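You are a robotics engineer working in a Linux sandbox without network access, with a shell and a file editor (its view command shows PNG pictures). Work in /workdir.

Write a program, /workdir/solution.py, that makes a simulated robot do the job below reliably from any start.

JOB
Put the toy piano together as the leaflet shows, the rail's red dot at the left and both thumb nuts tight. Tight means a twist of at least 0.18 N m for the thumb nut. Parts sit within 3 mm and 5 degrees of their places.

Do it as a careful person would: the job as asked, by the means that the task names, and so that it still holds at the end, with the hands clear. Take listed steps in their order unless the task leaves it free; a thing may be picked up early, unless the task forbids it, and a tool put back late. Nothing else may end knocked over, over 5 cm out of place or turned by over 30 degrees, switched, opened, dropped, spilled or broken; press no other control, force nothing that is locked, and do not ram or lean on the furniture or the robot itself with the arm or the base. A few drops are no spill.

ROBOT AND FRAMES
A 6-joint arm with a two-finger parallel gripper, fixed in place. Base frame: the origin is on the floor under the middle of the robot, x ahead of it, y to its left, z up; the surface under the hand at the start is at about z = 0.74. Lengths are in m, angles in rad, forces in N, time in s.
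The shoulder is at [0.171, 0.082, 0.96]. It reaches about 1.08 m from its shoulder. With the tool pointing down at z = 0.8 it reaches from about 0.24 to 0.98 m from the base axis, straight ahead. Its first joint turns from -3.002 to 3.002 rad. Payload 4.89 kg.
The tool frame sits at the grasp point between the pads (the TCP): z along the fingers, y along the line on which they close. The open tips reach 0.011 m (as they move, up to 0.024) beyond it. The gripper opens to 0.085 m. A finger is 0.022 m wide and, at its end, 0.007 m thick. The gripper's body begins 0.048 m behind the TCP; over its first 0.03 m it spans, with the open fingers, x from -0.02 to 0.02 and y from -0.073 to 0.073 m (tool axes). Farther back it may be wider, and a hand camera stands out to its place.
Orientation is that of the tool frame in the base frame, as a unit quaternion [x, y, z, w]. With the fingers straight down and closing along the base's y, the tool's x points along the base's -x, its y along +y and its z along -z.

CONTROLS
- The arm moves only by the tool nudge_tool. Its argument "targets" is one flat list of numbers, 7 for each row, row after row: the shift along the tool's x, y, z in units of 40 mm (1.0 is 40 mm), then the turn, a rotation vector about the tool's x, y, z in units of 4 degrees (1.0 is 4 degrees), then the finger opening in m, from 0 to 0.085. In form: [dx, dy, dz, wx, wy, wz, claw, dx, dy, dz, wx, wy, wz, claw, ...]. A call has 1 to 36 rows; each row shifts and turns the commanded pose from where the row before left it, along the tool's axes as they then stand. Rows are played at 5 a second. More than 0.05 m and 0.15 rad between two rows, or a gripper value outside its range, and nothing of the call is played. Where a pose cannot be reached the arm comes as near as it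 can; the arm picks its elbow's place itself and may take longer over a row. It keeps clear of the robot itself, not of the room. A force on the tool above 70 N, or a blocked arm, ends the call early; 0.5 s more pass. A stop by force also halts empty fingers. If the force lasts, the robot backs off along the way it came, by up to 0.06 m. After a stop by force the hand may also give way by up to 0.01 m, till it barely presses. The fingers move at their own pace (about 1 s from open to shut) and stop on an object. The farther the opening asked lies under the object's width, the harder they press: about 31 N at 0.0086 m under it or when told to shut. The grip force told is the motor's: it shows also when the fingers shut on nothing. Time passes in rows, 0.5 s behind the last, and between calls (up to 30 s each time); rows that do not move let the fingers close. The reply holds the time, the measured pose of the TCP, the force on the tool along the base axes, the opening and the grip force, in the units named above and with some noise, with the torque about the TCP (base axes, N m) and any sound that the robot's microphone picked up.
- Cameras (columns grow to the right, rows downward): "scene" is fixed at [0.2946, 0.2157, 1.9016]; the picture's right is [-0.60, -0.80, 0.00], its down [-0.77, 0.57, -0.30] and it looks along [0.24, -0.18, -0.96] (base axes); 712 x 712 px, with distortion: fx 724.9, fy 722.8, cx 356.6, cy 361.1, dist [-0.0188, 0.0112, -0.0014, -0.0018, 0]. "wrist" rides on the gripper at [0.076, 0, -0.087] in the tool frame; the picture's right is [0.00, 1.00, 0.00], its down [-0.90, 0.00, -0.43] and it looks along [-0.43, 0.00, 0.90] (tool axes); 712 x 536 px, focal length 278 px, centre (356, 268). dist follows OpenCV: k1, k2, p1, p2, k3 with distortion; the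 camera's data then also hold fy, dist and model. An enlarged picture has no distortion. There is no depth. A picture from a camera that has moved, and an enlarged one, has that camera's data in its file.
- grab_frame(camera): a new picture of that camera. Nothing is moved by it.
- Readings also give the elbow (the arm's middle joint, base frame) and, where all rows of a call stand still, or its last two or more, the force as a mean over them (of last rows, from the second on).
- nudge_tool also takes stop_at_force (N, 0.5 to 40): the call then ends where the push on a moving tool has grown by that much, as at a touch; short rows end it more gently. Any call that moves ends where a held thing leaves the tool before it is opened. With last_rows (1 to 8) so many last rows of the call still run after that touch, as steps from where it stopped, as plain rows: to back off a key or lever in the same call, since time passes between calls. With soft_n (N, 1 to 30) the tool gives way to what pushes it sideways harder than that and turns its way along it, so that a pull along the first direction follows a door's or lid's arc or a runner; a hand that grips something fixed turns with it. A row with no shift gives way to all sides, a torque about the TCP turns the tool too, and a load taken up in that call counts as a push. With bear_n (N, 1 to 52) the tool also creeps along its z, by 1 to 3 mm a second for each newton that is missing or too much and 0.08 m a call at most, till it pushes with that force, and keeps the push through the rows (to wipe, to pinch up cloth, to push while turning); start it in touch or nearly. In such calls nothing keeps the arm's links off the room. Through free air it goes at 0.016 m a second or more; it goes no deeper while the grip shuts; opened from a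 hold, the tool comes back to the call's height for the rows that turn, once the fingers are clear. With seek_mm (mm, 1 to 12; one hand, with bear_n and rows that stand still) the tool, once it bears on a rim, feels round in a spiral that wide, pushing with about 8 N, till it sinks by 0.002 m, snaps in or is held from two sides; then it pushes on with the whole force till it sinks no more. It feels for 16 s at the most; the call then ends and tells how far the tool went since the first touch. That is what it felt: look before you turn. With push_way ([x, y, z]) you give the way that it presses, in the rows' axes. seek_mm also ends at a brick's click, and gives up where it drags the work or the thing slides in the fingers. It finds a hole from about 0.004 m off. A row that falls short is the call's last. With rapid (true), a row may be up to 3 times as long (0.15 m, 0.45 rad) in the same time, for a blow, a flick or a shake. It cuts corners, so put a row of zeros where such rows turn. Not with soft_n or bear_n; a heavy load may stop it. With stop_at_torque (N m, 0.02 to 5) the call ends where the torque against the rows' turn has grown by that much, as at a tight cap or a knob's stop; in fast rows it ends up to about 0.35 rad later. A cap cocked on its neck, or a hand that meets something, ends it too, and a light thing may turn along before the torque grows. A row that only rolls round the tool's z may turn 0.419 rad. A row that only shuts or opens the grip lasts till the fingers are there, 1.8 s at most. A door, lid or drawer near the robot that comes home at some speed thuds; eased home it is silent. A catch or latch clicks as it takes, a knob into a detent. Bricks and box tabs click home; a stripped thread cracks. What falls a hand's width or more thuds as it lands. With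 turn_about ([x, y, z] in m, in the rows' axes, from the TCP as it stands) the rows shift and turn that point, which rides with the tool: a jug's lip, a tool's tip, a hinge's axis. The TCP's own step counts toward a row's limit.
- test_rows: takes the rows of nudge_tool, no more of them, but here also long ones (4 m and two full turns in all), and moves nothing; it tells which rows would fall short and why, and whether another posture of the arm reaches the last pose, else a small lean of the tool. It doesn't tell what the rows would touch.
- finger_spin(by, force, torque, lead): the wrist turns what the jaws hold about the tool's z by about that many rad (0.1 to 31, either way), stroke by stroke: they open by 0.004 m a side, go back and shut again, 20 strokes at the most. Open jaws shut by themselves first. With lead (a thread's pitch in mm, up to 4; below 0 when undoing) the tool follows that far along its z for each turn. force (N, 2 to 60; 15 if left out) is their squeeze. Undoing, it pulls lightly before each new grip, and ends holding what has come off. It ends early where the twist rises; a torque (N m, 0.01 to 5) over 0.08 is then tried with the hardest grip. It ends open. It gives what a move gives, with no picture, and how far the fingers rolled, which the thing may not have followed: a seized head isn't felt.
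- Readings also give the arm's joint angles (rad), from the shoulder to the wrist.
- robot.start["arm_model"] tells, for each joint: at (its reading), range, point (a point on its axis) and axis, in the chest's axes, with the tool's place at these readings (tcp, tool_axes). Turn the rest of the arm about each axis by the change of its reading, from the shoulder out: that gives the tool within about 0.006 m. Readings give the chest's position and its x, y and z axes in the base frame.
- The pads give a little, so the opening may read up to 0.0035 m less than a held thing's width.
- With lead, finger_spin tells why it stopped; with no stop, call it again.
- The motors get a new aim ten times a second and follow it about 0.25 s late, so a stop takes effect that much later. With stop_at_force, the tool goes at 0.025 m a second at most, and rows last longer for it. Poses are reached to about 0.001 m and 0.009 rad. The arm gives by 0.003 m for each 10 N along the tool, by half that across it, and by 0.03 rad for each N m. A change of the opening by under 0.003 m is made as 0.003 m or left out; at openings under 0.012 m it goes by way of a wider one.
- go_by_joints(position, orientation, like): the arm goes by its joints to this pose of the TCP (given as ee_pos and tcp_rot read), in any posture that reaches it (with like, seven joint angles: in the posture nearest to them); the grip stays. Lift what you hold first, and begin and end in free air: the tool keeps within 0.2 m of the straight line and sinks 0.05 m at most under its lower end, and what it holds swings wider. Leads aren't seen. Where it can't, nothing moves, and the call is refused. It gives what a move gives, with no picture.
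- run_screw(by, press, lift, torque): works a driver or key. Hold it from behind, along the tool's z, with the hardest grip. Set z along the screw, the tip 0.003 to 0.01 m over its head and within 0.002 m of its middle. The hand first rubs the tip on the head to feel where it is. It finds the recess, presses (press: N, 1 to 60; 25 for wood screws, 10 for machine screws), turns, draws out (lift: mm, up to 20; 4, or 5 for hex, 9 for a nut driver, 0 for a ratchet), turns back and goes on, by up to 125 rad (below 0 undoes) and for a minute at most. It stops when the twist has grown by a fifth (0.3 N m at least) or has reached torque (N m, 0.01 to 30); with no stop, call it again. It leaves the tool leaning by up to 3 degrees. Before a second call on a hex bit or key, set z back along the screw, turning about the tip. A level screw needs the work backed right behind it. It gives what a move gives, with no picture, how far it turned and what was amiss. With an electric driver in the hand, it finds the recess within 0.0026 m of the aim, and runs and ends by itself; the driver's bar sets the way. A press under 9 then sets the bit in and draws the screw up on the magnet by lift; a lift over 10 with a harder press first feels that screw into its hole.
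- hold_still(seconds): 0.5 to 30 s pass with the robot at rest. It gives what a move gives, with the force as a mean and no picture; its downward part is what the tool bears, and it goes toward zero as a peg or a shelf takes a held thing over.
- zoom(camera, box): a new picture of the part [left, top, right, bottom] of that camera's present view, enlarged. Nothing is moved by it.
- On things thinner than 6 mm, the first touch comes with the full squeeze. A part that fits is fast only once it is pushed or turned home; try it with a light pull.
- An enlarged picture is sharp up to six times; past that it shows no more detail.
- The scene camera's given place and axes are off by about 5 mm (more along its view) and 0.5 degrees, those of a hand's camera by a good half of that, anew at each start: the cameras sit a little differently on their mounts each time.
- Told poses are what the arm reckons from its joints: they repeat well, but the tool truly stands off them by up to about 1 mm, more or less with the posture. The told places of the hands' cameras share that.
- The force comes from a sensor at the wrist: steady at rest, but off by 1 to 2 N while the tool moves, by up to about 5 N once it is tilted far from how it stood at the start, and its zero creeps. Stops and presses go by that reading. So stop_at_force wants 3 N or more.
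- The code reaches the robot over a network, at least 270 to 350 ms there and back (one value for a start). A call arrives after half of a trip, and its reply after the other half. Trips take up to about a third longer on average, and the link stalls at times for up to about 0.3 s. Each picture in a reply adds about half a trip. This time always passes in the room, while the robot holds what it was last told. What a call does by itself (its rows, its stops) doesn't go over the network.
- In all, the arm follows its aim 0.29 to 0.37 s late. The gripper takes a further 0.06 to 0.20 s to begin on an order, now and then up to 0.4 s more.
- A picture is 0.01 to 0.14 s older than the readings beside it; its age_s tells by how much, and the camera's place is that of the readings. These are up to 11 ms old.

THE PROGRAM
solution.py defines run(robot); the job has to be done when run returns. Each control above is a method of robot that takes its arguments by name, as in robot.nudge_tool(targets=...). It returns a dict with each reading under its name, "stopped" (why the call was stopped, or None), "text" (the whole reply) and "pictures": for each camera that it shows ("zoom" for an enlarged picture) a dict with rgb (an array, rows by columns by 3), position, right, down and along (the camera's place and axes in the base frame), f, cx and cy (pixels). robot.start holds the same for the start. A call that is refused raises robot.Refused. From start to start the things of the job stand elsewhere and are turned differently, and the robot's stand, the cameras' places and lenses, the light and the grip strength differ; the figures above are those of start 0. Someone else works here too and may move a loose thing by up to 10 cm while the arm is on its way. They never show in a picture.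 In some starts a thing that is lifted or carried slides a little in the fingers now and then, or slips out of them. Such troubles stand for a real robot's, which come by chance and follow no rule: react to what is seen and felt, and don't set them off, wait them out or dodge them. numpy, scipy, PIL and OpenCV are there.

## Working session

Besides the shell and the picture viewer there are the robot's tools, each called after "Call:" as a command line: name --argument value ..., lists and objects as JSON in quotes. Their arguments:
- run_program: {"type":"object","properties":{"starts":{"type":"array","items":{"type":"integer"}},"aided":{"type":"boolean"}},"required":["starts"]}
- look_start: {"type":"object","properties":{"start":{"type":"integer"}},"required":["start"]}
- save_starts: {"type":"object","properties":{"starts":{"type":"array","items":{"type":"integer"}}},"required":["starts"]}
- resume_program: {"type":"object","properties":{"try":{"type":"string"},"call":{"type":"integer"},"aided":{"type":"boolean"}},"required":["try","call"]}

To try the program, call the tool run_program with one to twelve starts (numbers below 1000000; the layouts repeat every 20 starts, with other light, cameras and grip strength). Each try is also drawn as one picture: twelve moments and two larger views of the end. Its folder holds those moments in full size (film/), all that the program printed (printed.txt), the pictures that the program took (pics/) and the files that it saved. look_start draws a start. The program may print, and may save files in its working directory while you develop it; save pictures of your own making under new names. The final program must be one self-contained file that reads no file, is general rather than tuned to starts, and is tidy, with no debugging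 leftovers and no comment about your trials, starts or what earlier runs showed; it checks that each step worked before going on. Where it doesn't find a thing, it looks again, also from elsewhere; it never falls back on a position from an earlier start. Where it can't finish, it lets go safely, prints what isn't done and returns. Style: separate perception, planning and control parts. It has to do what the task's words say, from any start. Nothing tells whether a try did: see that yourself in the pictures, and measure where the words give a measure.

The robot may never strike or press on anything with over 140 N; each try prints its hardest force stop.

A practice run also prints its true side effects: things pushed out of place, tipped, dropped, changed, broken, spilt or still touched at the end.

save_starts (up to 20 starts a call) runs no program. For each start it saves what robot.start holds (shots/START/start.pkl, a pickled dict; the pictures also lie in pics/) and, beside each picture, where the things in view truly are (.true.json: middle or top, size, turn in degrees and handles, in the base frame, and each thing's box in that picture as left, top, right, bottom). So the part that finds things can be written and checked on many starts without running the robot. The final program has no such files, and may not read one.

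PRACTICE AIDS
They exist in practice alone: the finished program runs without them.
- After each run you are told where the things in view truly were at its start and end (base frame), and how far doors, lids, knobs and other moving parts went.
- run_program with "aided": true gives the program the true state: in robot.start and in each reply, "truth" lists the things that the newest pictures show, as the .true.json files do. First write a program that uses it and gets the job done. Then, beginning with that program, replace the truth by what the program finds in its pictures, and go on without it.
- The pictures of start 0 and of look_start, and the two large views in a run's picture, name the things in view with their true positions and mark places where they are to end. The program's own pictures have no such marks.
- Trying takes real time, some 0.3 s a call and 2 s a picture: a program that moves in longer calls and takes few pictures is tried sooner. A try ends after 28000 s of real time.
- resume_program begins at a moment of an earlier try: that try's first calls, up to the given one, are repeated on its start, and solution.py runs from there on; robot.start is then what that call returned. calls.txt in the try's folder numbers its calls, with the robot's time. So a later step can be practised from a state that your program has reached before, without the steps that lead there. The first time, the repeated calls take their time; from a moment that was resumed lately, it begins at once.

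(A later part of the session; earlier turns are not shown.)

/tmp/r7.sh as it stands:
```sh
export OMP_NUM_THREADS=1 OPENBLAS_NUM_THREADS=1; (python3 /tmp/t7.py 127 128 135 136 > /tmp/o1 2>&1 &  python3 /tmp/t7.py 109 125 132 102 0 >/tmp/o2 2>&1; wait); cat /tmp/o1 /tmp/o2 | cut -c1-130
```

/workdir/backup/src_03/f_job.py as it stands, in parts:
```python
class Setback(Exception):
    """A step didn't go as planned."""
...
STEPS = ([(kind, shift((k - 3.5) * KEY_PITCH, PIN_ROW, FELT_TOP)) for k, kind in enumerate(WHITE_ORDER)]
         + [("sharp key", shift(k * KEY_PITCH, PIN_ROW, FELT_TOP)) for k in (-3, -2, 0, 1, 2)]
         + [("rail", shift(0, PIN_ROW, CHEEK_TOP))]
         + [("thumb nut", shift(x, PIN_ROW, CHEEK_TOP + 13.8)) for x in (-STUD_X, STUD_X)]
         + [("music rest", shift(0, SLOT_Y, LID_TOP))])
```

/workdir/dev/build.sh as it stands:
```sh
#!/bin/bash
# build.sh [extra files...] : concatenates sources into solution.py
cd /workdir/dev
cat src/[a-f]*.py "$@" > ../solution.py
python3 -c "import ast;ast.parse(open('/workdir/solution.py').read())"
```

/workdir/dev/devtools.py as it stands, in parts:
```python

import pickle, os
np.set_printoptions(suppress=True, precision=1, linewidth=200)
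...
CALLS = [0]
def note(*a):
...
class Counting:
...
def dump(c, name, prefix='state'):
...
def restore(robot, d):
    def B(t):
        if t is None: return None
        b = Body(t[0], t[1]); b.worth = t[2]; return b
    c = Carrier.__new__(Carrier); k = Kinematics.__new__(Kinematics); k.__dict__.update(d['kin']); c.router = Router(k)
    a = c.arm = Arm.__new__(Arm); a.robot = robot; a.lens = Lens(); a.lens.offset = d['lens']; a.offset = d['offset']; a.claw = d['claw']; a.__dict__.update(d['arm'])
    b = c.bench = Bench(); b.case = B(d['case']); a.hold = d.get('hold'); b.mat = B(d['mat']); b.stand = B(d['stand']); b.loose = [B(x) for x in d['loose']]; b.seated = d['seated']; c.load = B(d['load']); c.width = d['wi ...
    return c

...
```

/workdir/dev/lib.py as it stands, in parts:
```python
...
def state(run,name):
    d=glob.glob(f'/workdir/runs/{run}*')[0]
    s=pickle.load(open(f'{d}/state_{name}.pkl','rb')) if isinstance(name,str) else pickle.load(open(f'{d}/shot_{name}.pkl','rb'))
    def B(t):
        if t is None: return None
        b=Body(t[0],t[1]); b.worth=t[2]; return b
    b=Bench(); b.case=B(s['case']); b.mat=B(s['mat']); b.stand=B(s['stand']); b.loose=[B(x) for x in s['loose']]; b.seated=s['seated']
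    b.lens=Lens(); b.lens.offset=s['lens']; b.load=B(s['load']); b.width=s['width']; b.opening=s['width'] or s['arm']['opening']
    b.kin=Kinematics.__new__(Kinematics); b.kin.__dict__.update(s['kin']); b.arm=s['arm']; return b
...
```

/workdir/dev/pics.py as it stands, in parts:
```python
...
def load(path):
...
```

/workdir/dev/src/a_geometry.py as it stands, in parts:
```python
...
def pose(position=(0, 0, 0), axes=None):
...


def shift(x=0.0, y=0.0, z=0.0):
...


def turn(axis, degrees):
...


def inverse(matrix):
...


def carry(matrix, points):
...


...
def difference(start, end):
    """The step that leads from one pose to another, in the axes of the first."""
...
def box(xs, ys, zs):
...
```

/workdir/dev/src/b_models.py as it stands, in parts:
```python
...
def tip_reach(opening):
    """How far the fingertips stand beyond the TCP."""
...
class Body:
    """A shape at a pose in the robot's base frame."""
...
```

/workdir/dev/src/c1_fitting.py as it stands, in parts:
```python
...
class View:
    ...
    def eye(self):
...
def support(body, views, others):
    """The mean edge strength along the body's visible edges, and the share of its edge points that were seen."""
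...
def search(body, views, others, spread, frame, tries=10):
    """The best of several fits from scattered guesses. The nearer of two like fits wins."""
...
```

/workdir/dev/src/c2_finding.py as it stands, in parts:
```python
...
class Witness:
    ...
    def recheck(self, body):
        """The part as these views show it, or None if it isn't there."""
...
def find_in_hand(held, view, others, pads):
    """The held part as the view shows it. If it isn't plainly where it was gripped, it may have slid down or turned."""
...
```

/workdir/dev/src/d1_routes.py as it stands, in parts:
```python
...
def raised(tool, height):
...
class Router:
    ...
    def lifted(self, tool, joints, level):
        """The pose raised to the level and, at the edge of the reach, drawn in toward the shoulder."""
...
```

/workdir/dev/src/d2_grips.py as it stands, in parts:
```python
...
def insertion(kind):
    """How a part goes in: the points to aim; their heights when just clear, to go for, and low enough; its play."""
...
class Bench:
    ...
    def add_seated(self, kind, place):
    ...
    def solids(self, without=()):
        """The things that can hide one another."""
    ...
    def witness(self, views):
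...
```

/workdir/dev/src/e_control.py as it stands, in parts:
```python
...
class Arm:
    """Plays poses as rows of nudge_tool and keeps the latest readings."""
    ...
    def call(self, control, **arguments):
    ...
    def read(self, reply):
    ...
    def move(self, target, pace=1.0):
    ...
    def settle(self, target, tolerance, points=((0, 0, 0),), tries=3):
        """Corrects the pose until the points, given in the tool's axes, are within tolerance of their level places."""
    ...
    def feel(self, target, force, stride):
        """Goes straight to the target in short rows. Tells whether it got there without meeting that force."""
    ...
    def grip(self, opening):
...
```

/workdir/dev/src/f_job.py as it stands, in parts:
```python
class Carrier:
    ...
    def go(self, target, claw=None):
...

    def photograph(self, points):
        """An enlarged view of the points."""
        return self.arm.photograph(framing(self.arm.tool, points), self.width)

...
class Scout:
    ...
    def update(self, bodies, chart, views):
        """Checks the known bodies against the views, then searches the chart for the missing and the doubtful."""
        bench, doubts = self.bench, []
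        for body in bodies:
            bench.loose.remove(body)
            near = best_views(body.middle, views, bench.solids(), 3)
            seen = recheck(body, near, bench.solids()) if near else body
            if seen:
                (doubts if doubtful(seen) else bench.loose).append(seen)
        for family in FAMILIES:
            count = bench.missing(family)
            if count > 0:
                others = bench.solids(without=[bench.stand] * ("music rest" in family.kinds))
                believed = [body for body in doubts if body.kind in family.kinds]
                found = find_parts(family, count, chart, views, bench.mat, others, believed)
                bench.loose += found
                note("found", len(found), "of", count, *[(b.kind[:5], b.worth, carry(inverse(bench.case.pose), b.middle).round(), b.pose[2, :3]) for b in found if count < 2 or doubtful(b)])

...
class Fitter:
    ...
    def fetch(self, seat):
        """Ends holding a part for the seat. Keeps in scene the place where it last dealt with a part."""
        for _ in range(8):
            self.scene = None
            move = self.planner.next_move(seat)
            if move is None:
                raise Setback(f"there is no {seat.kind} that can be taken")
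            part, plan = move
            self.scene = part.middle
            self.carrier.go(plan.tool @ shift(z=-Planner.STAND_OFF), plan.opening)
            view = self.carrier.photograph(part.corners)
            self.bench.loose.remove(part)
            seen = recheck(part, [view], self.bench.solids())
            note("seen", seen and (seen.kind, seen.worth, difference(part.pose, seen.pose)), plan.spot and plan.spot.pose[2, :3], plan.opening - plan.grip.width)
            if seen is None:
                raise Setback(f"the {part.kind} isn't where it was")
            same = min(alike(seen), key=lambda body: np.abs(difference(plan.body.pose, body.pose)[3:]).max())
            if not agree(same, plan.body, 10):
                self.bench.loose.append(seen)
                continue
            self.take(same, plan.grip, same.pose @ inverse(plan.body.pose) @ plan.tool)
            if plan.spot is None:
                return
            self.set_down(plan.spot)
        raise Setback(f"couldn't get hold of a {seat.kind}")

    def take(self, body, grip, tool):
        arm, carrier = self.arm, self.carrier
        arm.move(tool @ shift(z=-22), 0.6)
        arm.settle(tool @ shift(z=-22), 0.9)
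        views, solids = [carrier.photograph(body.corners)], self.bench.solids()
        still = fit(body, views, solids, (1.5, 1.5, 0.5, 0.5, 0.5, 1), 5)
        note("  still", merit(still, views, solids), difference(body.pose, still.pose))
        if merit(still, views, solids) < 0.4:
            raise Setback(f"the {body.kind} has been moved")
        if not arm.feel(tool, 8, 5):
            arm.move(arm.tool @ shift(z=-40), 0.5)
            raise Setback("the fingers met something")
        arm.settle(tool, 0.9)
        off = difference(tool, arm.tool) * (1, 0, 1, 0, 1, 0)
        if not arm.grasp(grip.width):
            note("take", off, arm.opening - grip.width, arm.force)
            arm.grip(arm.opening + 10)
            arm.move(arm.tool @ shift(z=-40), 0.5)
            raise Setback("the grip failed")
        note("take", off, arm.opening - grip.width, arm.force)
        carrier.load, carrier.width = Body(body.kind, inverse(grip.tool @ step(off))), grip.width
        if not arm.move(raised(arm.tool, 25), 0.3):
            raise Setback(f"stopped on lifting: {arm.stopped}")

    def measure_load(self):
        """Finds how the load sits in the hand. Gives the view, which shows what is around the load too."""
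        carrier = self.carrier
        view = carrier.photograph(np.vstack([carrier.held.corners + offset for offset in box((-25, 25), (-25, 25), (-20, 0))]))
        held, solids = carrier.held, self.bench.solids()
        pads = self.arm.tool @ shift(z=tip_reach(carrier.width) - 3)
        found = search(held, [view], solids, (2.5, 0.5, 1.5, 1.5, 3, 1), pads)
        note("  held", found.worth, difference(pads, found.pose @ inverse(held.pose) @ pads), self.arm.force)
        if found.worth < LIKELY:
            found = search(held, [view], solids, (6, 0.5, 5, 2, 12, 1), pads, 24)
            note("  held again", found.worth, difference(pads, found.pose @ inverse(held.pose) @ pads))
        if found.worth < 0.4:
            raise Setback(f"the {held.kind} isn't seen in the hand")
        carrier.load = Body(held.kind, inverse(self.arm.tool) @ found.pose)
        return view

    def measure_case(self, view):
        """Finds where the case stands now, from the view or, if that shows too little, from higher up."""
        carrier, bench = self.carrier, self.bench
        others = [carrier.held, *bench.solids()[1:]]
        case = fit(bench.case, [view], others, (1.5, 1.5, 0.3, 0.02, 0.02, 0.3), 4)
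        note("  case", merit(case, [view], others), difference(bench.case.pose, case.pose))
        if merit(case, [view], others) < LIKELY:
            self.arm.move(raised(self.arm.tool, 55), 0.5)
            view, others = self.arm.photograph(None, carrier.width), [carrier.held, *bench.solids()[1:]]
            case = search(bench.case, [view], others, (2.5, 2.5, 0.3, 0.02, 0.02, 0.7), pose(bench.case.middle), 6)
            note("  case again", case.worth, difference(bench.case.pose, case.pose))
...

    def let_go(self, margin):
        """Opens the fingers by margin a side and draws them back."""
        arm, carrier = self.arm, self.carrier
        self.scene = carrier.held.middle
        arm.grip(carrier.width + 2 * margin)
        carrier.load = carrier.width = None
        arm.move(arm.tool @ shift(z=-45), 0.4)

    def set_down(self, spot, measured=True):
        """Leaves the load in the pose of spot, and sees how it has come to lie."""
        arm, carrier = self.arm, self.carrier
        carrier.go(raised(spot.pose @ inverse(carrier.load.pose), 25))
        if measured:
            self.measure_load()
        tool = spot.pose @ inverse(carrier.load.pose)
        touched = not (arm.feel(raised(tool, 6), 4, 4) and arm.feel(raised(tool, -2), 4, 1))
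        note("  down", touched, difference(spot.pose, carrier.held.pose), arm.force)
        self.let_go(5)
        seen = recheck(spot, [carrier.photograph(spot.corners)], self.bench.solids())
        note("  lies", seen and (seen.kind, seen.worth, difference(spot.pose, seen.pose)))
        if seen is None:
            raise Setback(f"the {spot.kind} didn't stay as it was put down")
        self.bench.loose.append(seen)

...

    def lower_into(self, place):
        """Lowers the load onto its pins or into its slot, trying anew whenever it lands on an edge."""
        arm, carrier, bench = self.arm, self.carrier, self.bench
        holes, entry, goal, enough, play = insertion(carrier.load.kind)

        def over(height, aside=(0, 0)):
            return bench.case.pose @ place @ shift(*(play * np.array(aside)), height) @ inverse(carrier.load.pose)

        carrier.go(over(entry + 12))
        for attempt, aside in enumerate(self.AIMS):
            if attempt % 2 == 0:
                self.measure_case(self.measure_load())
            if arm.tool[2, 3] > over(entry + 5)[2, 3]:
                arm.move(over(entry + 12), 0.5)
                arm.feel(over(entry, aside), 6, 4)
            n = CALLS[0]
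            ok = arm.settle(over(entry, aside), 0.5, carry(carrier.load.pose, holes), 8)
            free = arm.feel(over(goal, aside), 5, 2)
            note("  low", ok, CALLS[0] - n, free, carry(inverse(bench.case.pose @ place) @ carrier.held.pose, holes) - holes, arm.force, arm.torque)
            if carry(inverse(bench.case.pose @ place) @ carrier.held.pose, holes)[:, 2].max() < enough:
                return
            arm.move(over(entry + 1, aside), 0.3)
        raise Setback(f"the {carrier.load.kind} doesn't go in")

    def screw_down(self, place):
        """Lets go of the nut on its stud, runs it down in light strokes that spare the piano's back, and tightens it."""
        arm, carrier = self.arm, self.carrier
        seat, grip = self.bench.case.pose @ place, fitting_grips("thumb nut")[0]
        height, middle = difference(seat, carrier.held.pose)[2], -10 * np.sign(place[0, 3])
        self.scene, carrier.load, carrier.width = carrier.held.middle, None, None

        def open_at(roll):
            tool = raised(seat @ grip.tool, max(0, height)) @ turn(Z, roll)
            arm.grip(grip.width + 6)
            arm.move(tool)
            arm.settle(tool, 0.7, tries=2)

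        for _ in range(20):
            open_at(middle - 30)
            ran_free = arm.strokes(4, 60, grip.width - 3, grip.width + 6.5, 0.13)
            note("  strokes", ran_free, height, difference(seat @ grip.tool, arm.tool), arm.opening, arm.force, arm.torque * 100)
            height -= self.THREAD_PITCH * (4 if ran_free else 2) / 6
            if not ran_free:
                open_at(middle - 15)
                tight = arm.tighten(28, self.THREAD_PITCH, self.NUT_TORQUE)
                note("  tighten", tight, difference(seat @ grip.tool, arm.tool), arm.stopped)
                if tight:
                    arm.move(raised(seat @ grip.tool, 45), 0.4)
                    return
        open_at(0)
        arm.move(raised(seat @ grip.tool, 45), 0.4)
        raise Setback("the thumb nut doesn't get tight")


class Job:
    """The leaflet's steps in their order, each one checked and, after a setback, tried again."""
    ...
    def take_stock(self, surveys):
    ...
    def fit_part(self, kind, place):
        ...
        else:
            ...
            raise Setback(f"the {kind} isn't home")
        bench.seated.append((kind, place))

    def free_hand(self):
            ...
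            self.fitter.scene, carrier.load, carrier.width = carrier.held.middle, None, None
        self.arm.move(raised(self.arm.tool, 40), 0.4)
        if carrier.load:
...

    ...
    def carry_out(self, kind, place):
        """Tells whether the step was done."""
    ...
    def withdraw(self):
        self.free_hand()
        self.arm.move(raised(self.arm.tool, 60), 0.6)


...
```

View /workdir/start0/pics/000_scene.png

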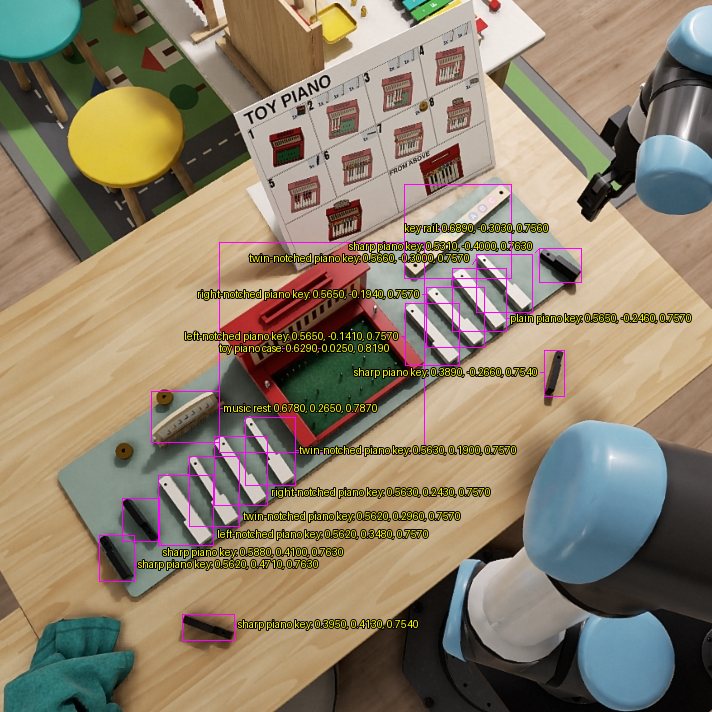

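```bash
cd /workdir/dev; cp src/f_job.py /tmp/f_job_old.py; python3 - <<'EOF'
import re
p='src/f_job.py'; s=open(p).read()
def rep(a,b,n=1):
    global s
    assert s.count(a)==n,(a,s.count(a))
    s=s.replace(a,b)
rep("seen = recheck(body, near, bench.solids()) if near else body","seen = bench.witness(near).recheck(body) if near else body")
rep("seen = recheck(part, [view], self.bench.solids())","seen = self.bench.witness([view]).recheck(part)")
rep("seen = recheck(spot, [carrier.photograph(spot.corners)], self.bench.solids())","seen = self.bench.witness([carrier.photograph(spot.corners)]).recheck(spot)")
rep("bench.seated.append((kind, place))","bench.add_seated(kind, place)")
rep('''    def photograph(self, points):
        """An enlarged view of the points."""''','''    def rise(self, height, pace):
        """Tells whether nothing was in the way."""
        arm = self.arm
        return arm.move(self.router.lifted(arm.tool, arm.joints, arm.tool[2, 3] + height), pace)

    def photograph(self, points):
        """An enlarged view of the points."""''')
rep("if not arm.move(raised(arm.tool, 25), 0.3):","if not carrier.rise(25, 0.3):")
rep("self.arm.move(raised(self.arm.tool, 40), 0.4)","carrier.rise(40, 0.4)")
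rep("self.arm.move(raised(self.arm.tool, 60), 0.6)","self.carrier.rise(60, 0.6)")
a=s.index("    def measure_load(self):"); b=s.index("    def let_go(self, margin):")
s=s[:a]+'''    def measure_load(self):
        """Finds how the load sits in the hand. Gives the view, which shows what is around the load too."""
        carrier = self.carrier
        around = box((-25, 25), (-25, 25), (-20, 0))
        view = carrier.photograph(np.vstack([carrier.held.corners + offset for offset in around]))
        held, pads = carrier.held, self.arm.tool @ shift(z=tip_reach(carrier.width) - 3)
        found = find_in_hand(held, view, self.bench.solids(), pads)
        note("  held", found.worth, difference(pads, found.pose @ inverse(held.pose) @ pads), self.arm.force)
        if found.worth < 0.4:
            raise Setback(f"the {held.kind} isn't seen in the hand")
        carrier.load = Body(held.kind, inverse(self.arm.tool) @ found.pose)
        return view

    def measure_case(self, view):
        """Finds where the case stands now, as seen from the very posture in which the load goes in."""
        bench = self.bench
        others = [self.carrier.held, *bench.loose]
        frame = pose(self.carrier.held.middle, bench.case.pose[:3, :3])
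        piano = search(bench.piano, [view], others, (1.2, 1.2, 0.3, 0.02, 0.02, 0.3), frame, 2)
        strength, share = support(piano, [view], others)
        note("  case", strength, share, difference(frame, piano.pose @ inverse(bench.case.pose) @ frame))
        if strength < 0.36:
            raise Setback("the case isn't where it was")
        bench.case = Body("case", piano.pose)

'''+s[b:]
a=s.index("    def lower_into(self, place):"); b=s.index("    def screw_down(self, place):")
s=s[:a]+'''    def lower_into(self, place):
        """Lowers the load onto its pins or into its slot, trying anew whenever it lands on an edge."""
        arm, carrier, bench = self.arm, self.carrier, self.bench
        holes, entry, goal, enough, play = insertion(carrier.load.kind)

        def over(height, aside=(0, 0)):
            return bench.case.pose @ place @ shift(*(play * np.array(aside)), height) @ inverse(carrier.load.pose)

        def heights():
            return carry(inverse(bench.case.pose @ place) @ carrier.held.pose, holes)[:, 2]

        carrier.go(over(entry + 12))
        for aside in self.AIMS:
            self.measure_case(self.measure_load())
            if heights().min() < entry - 1:
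                arm.move(raised(arm.tool, entry + 1 - heights().min()), 0.3)
            if arm.feel(over(entry, aside), 6, 4):
                n = CALLS[0]
                ok = arm.settle(over(entry, aside), 0.5, carry(carrier.load.pose, holes), 6)
                free = arm.feel(over(goal, aside), 4, 2)
                note("  low", ok, CALLS[0] - n, free, carry(inverse(bench.case.pose @ place) @ carrier.held.pose, holes) - holes, arm.force, arm.torque)
                if enough <= heights().max() < entry - 3.6:
                    free = arm.feel(over(goal, aside), 8, 2)
                    note("  push", free, heights(), arm.force)
            if heights().max() < enough:
                self.measure_load()
                note("  verify", heights())
                if heights().max() < enough + 1:
                    return
            arm.move(raised(arm.tool, max(3, entry + 3 - heights().min())), 0.3)
        raise Setback(f"the {carrier.load.kind} doesn't go in")

'''+s[b:]
open(p,'w').write(s)
s=open('devtools.py').read()
rep("b.seated = d['seated']; c.load","[b.add_seated(*t) for t in d['seated']]; a.lead = np.eye(4); c.load")
rep("import pickle, os","import pickle, os, faulthandler\nfaulthandler.dump_traceback_later(5400, exit=True)")
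open('devtools.py','w').write(s)
s=open('lib.py').read()
rep("b.seated=s['seated']","[b.add_seated(*t) for t in s['seated']]")
open('lib.py','w').write(s)
EOF
cat > x6.py <<'EOF'

def _tighten(self, sweep, pitch, torque):
    for rnd in range(2):
        base = self.tool.copy(); self.read(self.call("hold_still", seconds=1.0)); t0 = self.torque.copy()
        self.grip(25.2 - 9); self.read(self.call("hold_still", seconds=0.5))
        rows = [f'{(self.torque - t0)[2]:.2f}']; start = self.tool.copy(); got = False
        for k in range(40):
            self.play([self.aim @ turn(Z, 1.0)] ); self.lead = np.eye(4)
            rows.append(f'{difference(start, self.tool)[5]:.1f}:{(self.torque - t0)[2]:.2f}')
            if abs((self.torque - t0)[2]) > (0.26, 0.36)[rnd]: got = True; break
        self.read(self.call("hold_still", seconds=1.0))
        note('  curve', rnd, t0 * 100, ' '.join(rows), 'rest', (self.torque - t0) * 100)
        self.grip(25.2 + 6)
        if not got: return False
        self.move(self.tool @ turn(Z, -30))
    return True
Arm.tighten = _tighten
def run(robot):
    robot = Counting(robot)
    job = Job(robot); job.take_stock(2); dump(job.carrier, 'survey')
    for name, kind, place in STEPS[13:]:
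        note('==', name)
        if not job.carry_out(kind, place): break
        dump(job.carrier, len(job.bench.seated))
    job.withdraw()
EOF
cat /tmp/t7.py; time bash /tmp/r7.sh
```

```text
exec(open('/workdir/dev/lib.py').read())
exec(os.environ.get('PRE',''))
for k in map(int,sys.argv[1:]):
    case,views=survey_data(k); t=time.time()
    mat=find_mat(views,case); print('==',k,end='')
    ch=Chart(case.pose,(-580,580),(-340,170),1.5); others=[case]; ws=[]; used=[]
    for fam in FAMILIES:
        found=find_parts(fam,fam.count,ch,views,mat,others)
        if len(found)<fam.count: print('   MISSING',fam.kinds[0])
        ws.append('%.2f'%min([b.worth for b in found]+[1]))
        for b in found:
            T=min(truth(k),key=lambda t:np.linalg.norm(np.array(t['centre'])*1000-b.middle)); d=b.middle-np.array(T['centre'])*1000
            ok=np.abs(d).max()<2.5 and T['name'][:5].replace('key r','rail')==b.kind[:5] and abs(wrapped(heading(b.pose[:3,0])-T['yaw']))<3 or b.kind=='thumb nut' and b.pose[2,2]>.99
            if not ok: print('  %.2f %-18s'%(b.worth,b.kind),carry(inverse(case.pose),b.middle).round(),'up',b.pose[2,:3].round(2),*((T['name'][:8],d.round(1),round(wrapped(heading(b.pose[:3,0])-T['yaw'])),T['tilt']) if np.linalg.norm(d)<15 else ()))
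        others+=found
    print('  ',*ws,round(time.time()-t),'s')
== 127  0.72 sharp key          [-405. -146.   -3.] up [-1.   -0.   -0.01] sharp pi [ 0.4 -0.4  1. ] 21 90
   0.95 0.93 0.72 0.82 0.87 57 s
== 128  0.72 left-notched key   [  25. -160.    1.] up [ 1.   -0.07 -0.01] right-no [ 0.7 -0.6  0.5] -168 90
  0.68 sharp key          [-481.  -29.   -3.] up [ 1.  0. -0.] sharp pi [0.8 0.7 0.8] 69 90
   0.80 0.72 0.68 0.79 0.82 72 s
== 135  0.93 right-notched key  [219. -65.  10.] up [-0. -0.  1.] right-no [ 2.  -0.1  3.1] 0 0
  0.93 twin-notched key   [-166.  -66.    9.] up [-0.02  0.    1.  ] twin-not [2.6 0.3 2.3] 0 0
  0.92 right-notched key  [-219.  -65.    9.] up [ 0. -0.  1.] right-no [ 2.2 -0.4  2.9] 0 0
  0.92 left-notched key   [-346. -136.    9.] up [0.03 0.14 0.99] left-not [2.7 0.1 2.1] 0 8
  0.91 twin-notched key   [325. -77.   9.] up [ 0.01 -0.    1.  ] twin-not [ 2.6 -0.9  2.7] 0 0
  0.88 twin-notched key   [-272.  -66.    9.] up [-0.01 -0.01  1.  ] twin-not [2.5 0.5 2.6] 0 0
  0.66 sharp key          [ 427. -151.   -3.] up [1.   0.01 0.05] sharp pi [ 1.9 -1.   2.1] 96 90
  0.65 thumb nut          [-475.   54.    4.] up [-0.24  0.97  0.03]
  0.84 music rest         [-240.   49.   39.] up [-0.  0.  1.] music re [1.9 0.1 2.8] 0 0
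   0.85 0.88 0.66 0.65 0.84 75 s
== 136  0.62 left-notched key   [ -17. -158.    2.] up [ 1.   -0.08 -0.01] right-no [ 0.2 -0.5  0.8] -168 90
   MISSING sharp key
   0.94 0.62 0.77 0.82 0.88 81 s
== 109   0.89 0.65 0.67 0.69 0.76 101 s
== 125   MISSING sharp key
   0.95 0.95 0.79 0.68 0.95 62 s
== 132  0.72 thumb nut          [-468.  111.    2.] up [ 0.27 -0.56  0.78]
   0.91 0.85 0.70 0.72 0.85 53 s
== 102  0.80 thumb nut          [-469.  110.    2.] up [-0.08 -0.34  0.94]
   0.94 0.88 0.74 0.80 0.84 50 s
== 0   0.94 0.91 0.80 0.81 0.92 47 s
real	5m14.887s
user	9m33.371s
sys	0m2.681s
```

```bash
cd /workdir/dev; ./build.sh devtools.py x6.py
```

```text
(no output)
```

Call:
run_program --starts '[205,213,216,207,135]'

```text
start 205: the program ran to its end; ended at 2514 s after 1035 calls; force stops 0; side effects: none; picture: runs/022_start205/film.png
truly, at the start (base frame, m): toy piano case middle [0.629, 0.08, 0.819], turned -90.0 degrees; right-notched piano key middle [0.534, -0.144, 0.757], turned -102.0 degrees; twin-notched piano key middle [0.563, 0.245, 0.757], turned -92.0 degrees; left-notched piano key middle [0.537, 0.39, 0.757], turned -90.0 degrees; right-notched piano key middle [0.562, 0.298, 0.757], turned -92.0 degrees; twin-notched piano key middle [0.566, -0.245, 0.757], turned -88.0 degrees; twin-notched piano key middle [0.562, 0.351, 0.757], turned -92.0 degrees; left-notched piano key middle [0.565, -0.086, 0.757], turned -88.0 degrees; plain piano key middle [0.545, -0.368, 0.757], turned 0.0 degrees; sharp piano key middle [0.448, 0.477, 0.754], turned -83.0 degrees; sharp piano key middle [0.616, 0.467, 0.763], turned -1.0 degrees; sharp piano key middle [0.547, 0.498, 0.763], turned -20.0 degrees; sharp piano key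 middle [0.399, -0.269, 0.754], turned 151.0 degrees; sharp piano key middle [0.601, -0.358, 0.763], turned 157.0 degrees; key rail middle [0.705, -0.233, 0.756], turned -74.0 degrees; music rest middle [0.677, 0.32, 0.787], turned -90.0 degrees
truly, at the end (base frame, m): toy piano case middle [0.652, 0.107, 0.819], turned -100.0 degrees; right-notched piano key middle [0.534, -0.144, 0.757], turned -102.0 degrees; twin-notched piano key middle [0.563, 0.247, 0.757], turned -91.0 degrees; left-notched piano key middle [0.537, 0.39, 0.757], turned -90.0 degrees; right-notched piano key middle [0.564, 0.312, 0.757], turned -93.0 degrees; twin-notched piano key middle [0.562, 0.352, 0.757], turned -92.0 degrees; left-notched piano key middle [0.565, -0.085, 0.757], turned -88.0 degrees; plain piano key middle [0.545, -0.368, 0.757], turned 0.0 degrees; sharp piano key middle [0.448, 0.477, 0.754], turned -83.0 degrees; sharp piano key middle [0.616, 0.468, 0.763], turned -1.0 degrees; sharp piano key middle [0.547, 0.499, 0.763], turned -21.0 degrees; sharp piano key middle [0.601, -0.357, 0.763], turned 157.0 degrees; key rail middle [0.665, 0.104, 0.79], turned -100.0 degrees; music rest middle [0.678, 0.321, 0.787], turned -90.0 degrees; thumb nut middle [0.683, 0.21, 0.803], turned -45.0 degrees; thumb nut middle [0.559, 0.291, 0.756], turned -96.0 degrees
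Setback with the thumb nut: the thumb nut isn't home
Setback with the thumb nut: the thumb nut has been moved
Setback with the thumb nut: the thumb nut doesn't go in
Setback with the thumb nut: the thumb nut isn't home
Setback with the thumb nut: there is no thumb nut that can be taken
Setback with the thumb nut: there is no thumb nut that can be taken

start 213: the program ran to its end; ended at 1210 s after 514 calls; force stops 0; side effects: none; picture: runs/022_start213/film.png
truly, at the start (base frame, m): toy piano case middle [0.427, -0.526, 0.819], turned -135.0 degrees; right-notched piano key middle [0.227, -0.635, 0.757], turned -133.0 degrees; twin-notched piano key middle [0.498, -0.363, 0.757], turned -137.0 degrees; left-notched piano key middle [0.481, -0.155, 0.748], turned -71.0 degrees; right-notched piano key middle [0.536, -0.325, 0.757], turned -137.0 degrees; twin-notched piano key middle [0.152, -0.71, 0.757], turned -133.0 degrees; twin-notched piano key middle [0.573, -0.288, 0.757], turned -137.0 degrees; left-notched piano key middle [0.264, -0.597, 0.757], turned -133.0 degrees; plain piano key middle [0.19, -0.671, 0.757], turned -137.0 degrees; sharp piano key middle [0.662, -0.281, 0.763], turned -91.0 degrees; sharp piano key middle [0.669, -0.192, 0.763], turned -136.0 degrees; sharp piano key middle [0.697, -0.165, 0.763], turned -134.0 degrees; sharp piano key middle [0.12, -0.742, 0.763], turned -136.0 degrees; sharp piano key middle [0.016, -0.635, 0.754], turned 112.0 degrees; key rail middle [0.267, -0.835, 0.756], turned 43.0 degrees; music rest middle [0.632, -0.391, 0.787], turned -135.0 degrees
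truly, at the end (base frame, m): toy piano case middle [0.445, -0.523, 0.819], turned -141.0 degrees; right-notched piano key middle [0.227, -0.635, 0.757], turned -133.0 degrees; twin-notched piano key middle [0.498, -0.363, 0.757], turned -137.0 degrees; left-notched piano key middle [0.481, -0.155, 0.748], turned -71.0 degrees; right-notched piano key middle [0.536, -0.326, 0.757], turned -137.0 degrees; twin-notched piano key middle [0.152, -0.71, 0.757], turned -133.0 degrees; twin-notched piano key middle [0.573, -0.288, 0.757], turned -137.0 degrees; left-notched piano key middle [0.264, -0.597, 0.757], turned -133.0 degrees; plain piano key middle [0.19, -0.672, 0.757], turned -137.0 degrees; sharp piano key middle [0.662, -0.282, 0.763], turned -91.0 degrees; sharp piano key middle [0.669, -0.193, 0.763], turned -136.0 degrees; sharp piano key middle [0.697, -0.165, 0.763], turned -134.0 degrees; sharp piano key middle [0.12, -0.742, 0.763], turned -136.0 degrees; sharp piano key middle [0.016, -0.635, 0.754], turned 112.0 degrees; key rail middle [0.453, -0.533, 0.79], turned -141.0 degrees; music rest middle [0.632, -0.392, 0.787], turned -135.0 degrees
Setback with the thumb nut: the thumb nut isn't home
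Setback with the thumb nut: the thumb nut isn't seen in the hand
Setback with the thumb nut: the thumb nut didn't stay as it was put down
Setback with the thumb nut: the thumb nut isn't home
Setback with the thumb nut: there is no thumb nut that can be taken
Setback with the thumb nut: there is no thumb nut that can be taken

start 216: the program ran to its end; ended at 1523 s after 588 calls; force stops 0; side effects: none; picture: runs/022_start216/film.png
truly, at the start (base frame, m): toy piano case middle [0.533, -0.491, 0.819], turned -135.0 degrees; right-notched piano key middle [0.434, -0.367, 0.75], turned 50.0 degrees; twin-notched piano key middle [0.604, -0.327, 0.757], turned -137.0 degrees; left-notched piano key middle [0.716, -0.216, 0.757], turned -133.0 degrees; right-notched piano key middle [0.642, -0.29, 0.757], turned -137.0 degrees; twin-notched piano key middle [0.258, -0.674, 0.757], turned -133.0 degrees; twin-notched piano key middle [0.669, -0.242, 0.757], turned 42.0 degrees; left-notched piano key middle [0.37, -0.562, 0.757], turned -133.0 degrees; plain piano key middle [0.296, -0.636, 0.757], turned -137.0 degrees; sharp piano key middle [0.748, -0.184, 0.763], turned -134.0 degrees; sharp piano key middle [0.79, -0.145, 0.763], turned -170.0 degrees; sharp piano key middle [0.738, -0.074, 0.745], turned -77.0 degrees; sharp piano key middle [0.226, -0.707, 0.763], turned -136.0 degrees; sharp piano key middle [0.149, -0.713, 0.763], turned -73.0 degrees; key rail middle [0.368, -0.721, 0.756], turned -135.0 degrees; music rest middle [0.738, -0.356, 0.787], turned -135.0 degrees
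truly, at the end (base frame, m): toy piano case middle [0.545, -0.49, 0.819], turned -139.0 degrees; right-notched piano key middle [0.434, -0.367, 0.75], turned 50.0 degrees; twin-notched piano key middle [0.604, -0.328, 0.757], turned -137.0 degrees; left-notched piano key middle [0.716, -0.216, 0.757], turned -133.0 degrees; right-notched piano key middle [0.642, -0.29, 0.757], turned -137.0 degrees; twin-notched piano key middle [0.258, -0.674, 0.757], turned -133.0 degrees; twin-notched piano key middle [0.668, -0.242, 0.757], turned 42.0 degrees; left-notched piano key middle [0.37, -0.562, 0.757], turned -133.0 degrees; plain piano key middle [0.296, -0.636, 0.757], turned -137.0 degrees; sharp piano key middle [0.748, -0.185, 0.763], turned -134.0 degrees; sharp piano key middle [0.79, -0.146, 0.763], turned -170.0 degrees; sharp piano key middle [0.738, -0.074, 0.745], turned -77.0 degrees; sharp piano key middle [0.226, -0.707, 0.763], turned -136.0 degrees; sharp piano key middle [0.148, -0.714, 0.763], turned -73.0 degrees; key rail middle [0.554, -0.5, 0.79], turned -139.0 degrees; music rest middle [0.738, -0.356, 0.787], turned -135.0 degrees
Setback with the thumb nut: the thumb nut has been moved
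Setback with the thumb nut: the thumb nut isn't home
Setback with the thumb nut: the part slipped out of the fingers
Setback with the thumb nut: the thumb nut doesn't go in
Setback with the thumb nut: the case isn't where it was
Setback with the thumb nut: the case isn't where it was

start 207: the program ran to its end; ended at 2020 s after 682 calls; force stops 0; side effects: none; picture: runs/022_start207/film.png
truly, at the start (base frame, m): toy piano case middle [0.604, -0.49, 0.819], turned -135.0 degrees; right-notched piano key middle [0.369, -0.543, 0.757], turned 51.0 degrees; twin-notched piano key middle [0.675, -0.327, 0.757], turned -137.0 degrees; left-notched piano key middle [0.787, -0.216, 0.757], turned -133.0 degrees; right-notched piano key middle [0.713, -0.29, 0.757], turned -137.0 degrees; twin-notched piano key middle [0.329, -0.674, 0.757], turned -133.0 degrees; twin-notched piano key middle [0.688, -0.194, 0.755], turned -126.0 degrees; left-notched piano key middle [0.292, -0.796, 0.757], turned 116.0 degrees; plain piano key middle [0.367, -0.636, 0.757], turned -137.0 degrees; sharp piano key middle [0.818, -0.184, 0.763], turned -134.0 degrees; sharp piano key middle [0.786, -0.1, 0.745], turned -56.0 degrees; sharp piano key middle [0.917, -0.182, 0.763], turned 121.0 degrees; sharp piano key middle [0.252, -0.524, 0.754], turned -28.0 degrees; sharp piano key middle [0.216, -0.698, 0.763], turned -15.0 degrees; key rail middle [0.45, -0.749, 0.756], turned -141.0 degrees; music rest middle [0.809, -0.356, 0.787], turned -135.0 degrees
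truly, at the end (base frame, m): toy piano case middle [0.621, -0.49, 0.819], turned -140.0 degrees; right-notched piano key middle [0.369, -0.543, 0.757], turned 51.0 degrees; twin-notched piano key middle [0.675, -0.328, 0.757], turned -137.0 degrees; left-notched piano key middle [0.787, -0.216, 0.757], turned -133.0 degrees; right-notched piano key middle [0.713, -0.29, 0.757], turned -137.0 degrees; twin-notched piano key middle [0.329, -0.674, 0.757], turned -133.0 degrees; twin-notched piano key middle [0.688, -0.194, 0.755], turned -126.0 degrees; left-notched piano key middle [0.292, -0.797, 0.757], turned 116.0 degrees; plain piano key middle [0.367, -0.636, 0.757], turned -137.0 degrees; sharp piano key middle [0.819, -0.185, 0.763], turned -134.0 degrees; sharp piano key middle [0.786, -0.1, 0.745], turned -56.0 degrees; sharp piano key middle [0.917, -0.183, 0.763], turned 121.0 degrees; sharp piano key middle [0.252, -0.524, 0.754], turned -28.0 degrees; sharp piano key middle [0.216, -0.698, 0.763], turned -15.0 degrees; key rail middle [0.629, -0.5, 0.79], turned -140.0 degrees; music rest middle [0.809, -0.356, 0.787], turned -135.0 degrees
Setback with the thumb nut: the thumb nut isn't home
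Setback with the thumb nut: the thumb nut doesn't go in
Setback with the thumb nut: the case isn't where it was
Setback with the thumb nut: the thumb nut has been moved
Setback with the thumb nut: there is no thumb nut that can be taken
Setback with the thumb nut: there is no thumb nut that can be taken

start 135: the program ran to its end; ended at 1608 s after 615 calls; force stops 0; side effects: none; picture: runs/022_start135/film.png
truly, at the start (base frame, m): toy piano case middle [0.427, -0.526, 0.819], turned -135.0 degrees; right-notched piano key middle [0.227, -0.635, 0.757], turned -133.0 degrees; twin-notched piano key middle [0.498, -0.363, 0.757], turned -137.0 degrees; left-notched piano key middle [0.576, -0.186, 0.757], turned -117.0 degrees; right-notched piano key middle [0.536, -0.325, 0.757], turned -137.0 degrees; twin-notched piano key middle [0.143, -0.7, 0.757], turned 60.0 degrees; twin-notched piano key middle [0.573, -0.288, 0.757], turned -137.0 degrees; left-notched piano key middle [0.264, -0.597, 0.757], turned -133.0 degrees; plain piano key middle [0.19, -0.671, 0.757], turned -137.0 degrees; sharp piano key middle [0.581, -0.066, 0.754], turned -54.0 degrees; sharp piano key middle [0.675, -0.167, 0.763], turned -107.0 degrees; sharp piano key middle [0.755, -0.215, 0.763], turned -52.0 degrees; sharp piano key middle [0.127, -0.779, 0.763], turned -102.0 degrees; sharp piano key middle [0.019, -0.72, 0.745], turned -142.0 degrees; key rail middle [0.25, -0.853, 0.756], turned 39.0 degrees; music rest middle [0.632, -0.391, 0.787], turned -135.0 degrees
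truly, at the end (base frame, m): toy piano case middle [0.445, -0.525, 0.819], turned -140.0 degrees; right-notched piano key middle [0.227, -0.635, 0.757], turned -133.0 degrees; twin-notched piano key middle [0.498, -0.363, 0.757], turned -137.0 degrees; left-notched piano key middle [0.576, -0.186, 0.757], turned -117.0 degrees; right-notched piano key middle [0.536, -0.325, 0.757], turned -137.0 degrees; twin-notched piano key middle [0.143, -0.7, 0.757], turned 60.0 degrees; twin-notched piano key middle [0.573, -0.288, 0.757], turned -137.0 degrees; left-notched piano key middle [0.264, -0.597, 0.757], turned -133.0 degrees; plain piano key middle [0.19, -0.671, 0.757], turned -137.0 degrees; sharp piano key middle [0.581, -0.066, 0.754], turned -54.0 degrees; sharp piano key middle [0.675, -0.167, 0.763], turned -107.0 degrees; sharp piano key middle [0.755, -0.215, 0.763], turned -52.0 degrees; sharp piano key middle [0.127, -0.779, 0.763], turned -102.0 degrees; sharp piano key middle [0.019, -0.72, 0.745], turned -142.0 degrees; key rail middle [0.453, -0.534, 0.79], turned -140.0 degrees; music rest middle [0.632, -0.392, 0.787], turned -135.0 degrees
Setback with the rail: the rail has been moved
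Setback with the thumb nut: the thumb nut isn't home
Setback with the thumb nut: the thumb nut doesn't go in
Setback with the thumb nut: the case isn't where it was
Setback with the thumb nut: the part slipped out of the fingers
Setback with the thumb nut: the part slipped out of the fingers
Setback with the thumb nut: there is no thumb nut that can be taken
```

```bash
cd /workdir; for k in 213 205; do echo "## $k"; grep -v "   STOP stopped in row .*as much as was asked" runs/022_start$k/notes.txt | grep -v "strokes True" | cut -c1-520 | sed -n 8,46p; done
```

```text
## 213
60 == rail
62 seen rail 0.92 [-0.29 -0.22 0.03 0.06 0.01 -0.02] [-0.0 0.0 1.0] 18.00
64   still 0.90 [-0.30 -0.10 0.04 0.03 0.06 0.01]
66 take [0.6 0.0 0.1 -0.0 -0.1 0.0] 0.20 [-0.1 1.1 0.8]
69   held 0.92 [0.05 0.01 0.06 0.00 -0.12 0.04] [0.1 0.6 0.0]
71   down True [0.4 -0.1 1.3 0.0 -0.0 -0.0] [-0.4 1.3 2.4]
74   lies rail 0.98 [0.6 -0.5 1.0 -0.0 -0.2 -0.1]
76 seen rail 1.00 [0.07 0.24 0.08 -0.01 -0.04 0.08] None 18.00
78   still 0.96 [0.16 0.11 0.09 -0.00 0.05 -0.04]
80 take [-0.5 -0.0 0.7 0.0 0.1 0.0] 0.20 [0.1 0.7 1.1]
84   held 0.94 [0.02 0.01 0.02 -0.13 -0.04 0.08] [-0.7 -0.3 6.4]
84   case 0.71 0.37 [0.23 0.06 0.04 -0.00 -0.00 0.03]
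92   low False 7 True [-0.2 0.5 17.3 -0.2 0.0 18.2] [1.2 0.0 -0.8] [-0.06 0.12 0.06]
93   held 0.97 [0.01 -0.00 0.02 0.01 -0.06 -0.01] [1.2 0.0 -0.8]
93   verify [17.7 18.2]
96   check 0.97 [-0.0 -0.6 1.5 0.3 -0.3 -0.2]
96 == left thumb nut
98 seen thumb nut 0.87 [-0.2 -0.0 -0.0 0.0 0.0 -0.6] None 18.00
100   still 0.83 [-0.18 0.12 0.04 0.01 0.01 -0.05]
102 take [-0.45 -0.00 -0.06 -0.00 -0.04 -0.00] 0.40 [-0.2 -0.6 0.7]
105   held 0.76 [-0.08 0.01 -0.02 0.01 0.00 0.00] [-0.10 0.20 0.20]
105   case 0.68 0.11 [0.0 -1.0 -0.0 -0.0 -0.0 -0.1]
113   low False 7 False [-0.7 0.1 6.7] [0.0 0.1 0.7] [0.02 0.00 0.00]
114   held 0.80 [0.22 0.01 0.08 0.00 -0.05 0.00] [0.0 0.1 0.7]
114   verify [6.3]
151    STOP stopped in row 28: the torque grew by the amount asked; the commanded pose is now the measured one
151   strokes False 0.34 [0.0 0.5 0.2 0.1 0.0 33.7] 25.20 [0.7 -0.2 0.1] [3.0 -3.0 -23.0]
169   curve 0 [-3.0 -3.0 0.0] -0.12 0.5:0.11 1.6:0.07 2.5:0.09 3.4:0.08 4.7:0.08 5.7:0.05 6.7:-0.11 7.4:0.12 8.4:0.18 9.3:0.20 10.3:0.25 11.2:0.27 rest [20.0 -2.0 12.0]
181   curve 1 [4.0 -9.0 -3.0] 0.10 0.6:0.26 1.3:0.29 2.5:0.28 3.1:0.32 4.2:0.30 5.4:0.37 rest [-15.0 20.0 16.0]
183   tighten True [1.5 -1.7 -0.7 0.5 -0.6 -46.9] None
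185   check None
191   check again None
191 SETBACK the thumb nut isn't home
198 found 0 of 1
208 case 0.77 [2.0 0.3 -0.1 0.1 0.2 0.1]
232 found 0 of 1
234 seen thumb nut 0.83 [0.1 0.1 -0.0 -0.0 0.0 -0.6] None 18.00
238   still 0.78 [0.07 0.03 0.02 0.01 0.01 -0.08]
240 take [0.6 0.0 0.2 0.0 -0.2 -0.0] 0.40 [0.4 0.3 0.9]
## 205
44 seen rail 0.93 [0.10 -0.29 0.22 -0.04 0.00 0.03] [0.0 0.0 1.0] 18.00
46   still 0.91 [-0.13 0.23 0.00 -0.03 -0.06 0.01]
48 take [-0.20 0.00 0.25 0.00 -0.15 0.00] 0.20 [-0.2 0.0 1.0]
51   held 0.91 [0.23 0.02 0.02 0.02 -0.12 0.10] [-0.50 0.20 0.00]
53   down True [-0.4 -0.3 1.4 0.1 0.0 0.0] [-0.10 0.20 0.40]
56   lies rail 0.93 [-0.5 0.1 0.8 -0.0 -0.1 -0.1]
58 seen rail 0.99 [0.6 0.4 0.2 0.0 0.0 0.0] None 18.00
60   still 0.94 [0.16 -0.02 0.26 0.00 -0.00 0.02]
62 take [-0.49 -0.00 -0.35 -0.00 0.01 -0.00] 0.20 [-4.1 0.3 0.6]
65   held 0.91 [-0.03 0.01 -0.02 -0.03 -0.05 0.02] [-2.0 -1.1 1.8]
65   case 0.67 0.38 [0.20 0.32 0.04 -0.00 0.00 -0.01]
73   low False 7 True [-0.8 -0.1 19.3 -0.8 -0.2 18.2] [-2.6 1.6 0.8] [-0.38 -0.29 -0.24]
74   held 0.93 [-0.03 -0.00 -0.02 0.00 -0.05 -0.00] [-2.6 1.6 0.8]
74   verify [19.2 18.6]
77   check 0.91 [0.8 -0.5 0.7 0.0 -0.1 0.1]
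77 == left thumb nut
80 seen thumb nut 0.86 [-0.1 -0.2 -0.0 0.0 0.0 0.7] None 18.00
82   still 0.81 [-0.17 0.03 0.05 0.03 -0.03 0.11]
84 take [-0.7 -0.0 -0.5 -0.0 -0.3 -0.0] 0.10 [-0.30 -0.10 0.50]
88   held 0.72 [-0.16 -0.00 -0.05 0.01 0.01 -0.00] [-0.30 -0.10 0.30]
88   case 0.66 0.10 [0.6 -1.3 0.0 -0.0 -0.0 -0.0]
90   low True 1 False [-0.3 -0.3 5.8] [-0.5 0.1 0.8] [0.03 -0.05 0.02]
91   held 0.76 [-0.01 -0.01 -0.01 -0.00 -0.02 -0.00] [-0.5 0.1 0.8]
91   verify [5.9]
126    STOP stopped in row 28: the torque grew by the amount asked; the commanded pose is now the measured one
126   strokes False -0.13 [-1.1 -0.7 -0.0 0.1 0.0 30.7] 25.30 [0.8 -0.3 0.5] [2.0 -3.0 -23.0]
142   curve 0 [-1.0 -6.0 -1.0] -0.05 0.6:0.09 1.6:0.08 2.8:0.04 3.9:0.03 4.8:0.11 5.6:0.15 6.4:0.18 7.3:0.19 8.3:0.25 9.6:0.31 rest [7.0 4.0 3.0]
151   curve 1 [7.0 -18.0 -15.0] 0.10 0.6:0.35 1.3:0.36 2.6:0.41 rest [-20.0 11.0 27.0]
153   tighten True [0.2 -1.2 -1.1 0.3 -0.5 -52.1] None
155   check None
161   check again None
161 SETBACK the thumb nut isn't home
168 found 0 of 1
178 case 0.75 [-0.4 -0.4 -7.9 -0.4 -0.1 0.2]
202 found 0 of 1
204 seen thumb nut 0.82 [-0.12 0.15 0.00 -0.00 -0.01 0.29] None 18.00
207   still 0.06 [-0.04 0.02 0.00 -0.00 -0.00 0.00]
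207 SETBACK the thumb nut has been moved
214 found 1 of 2
```

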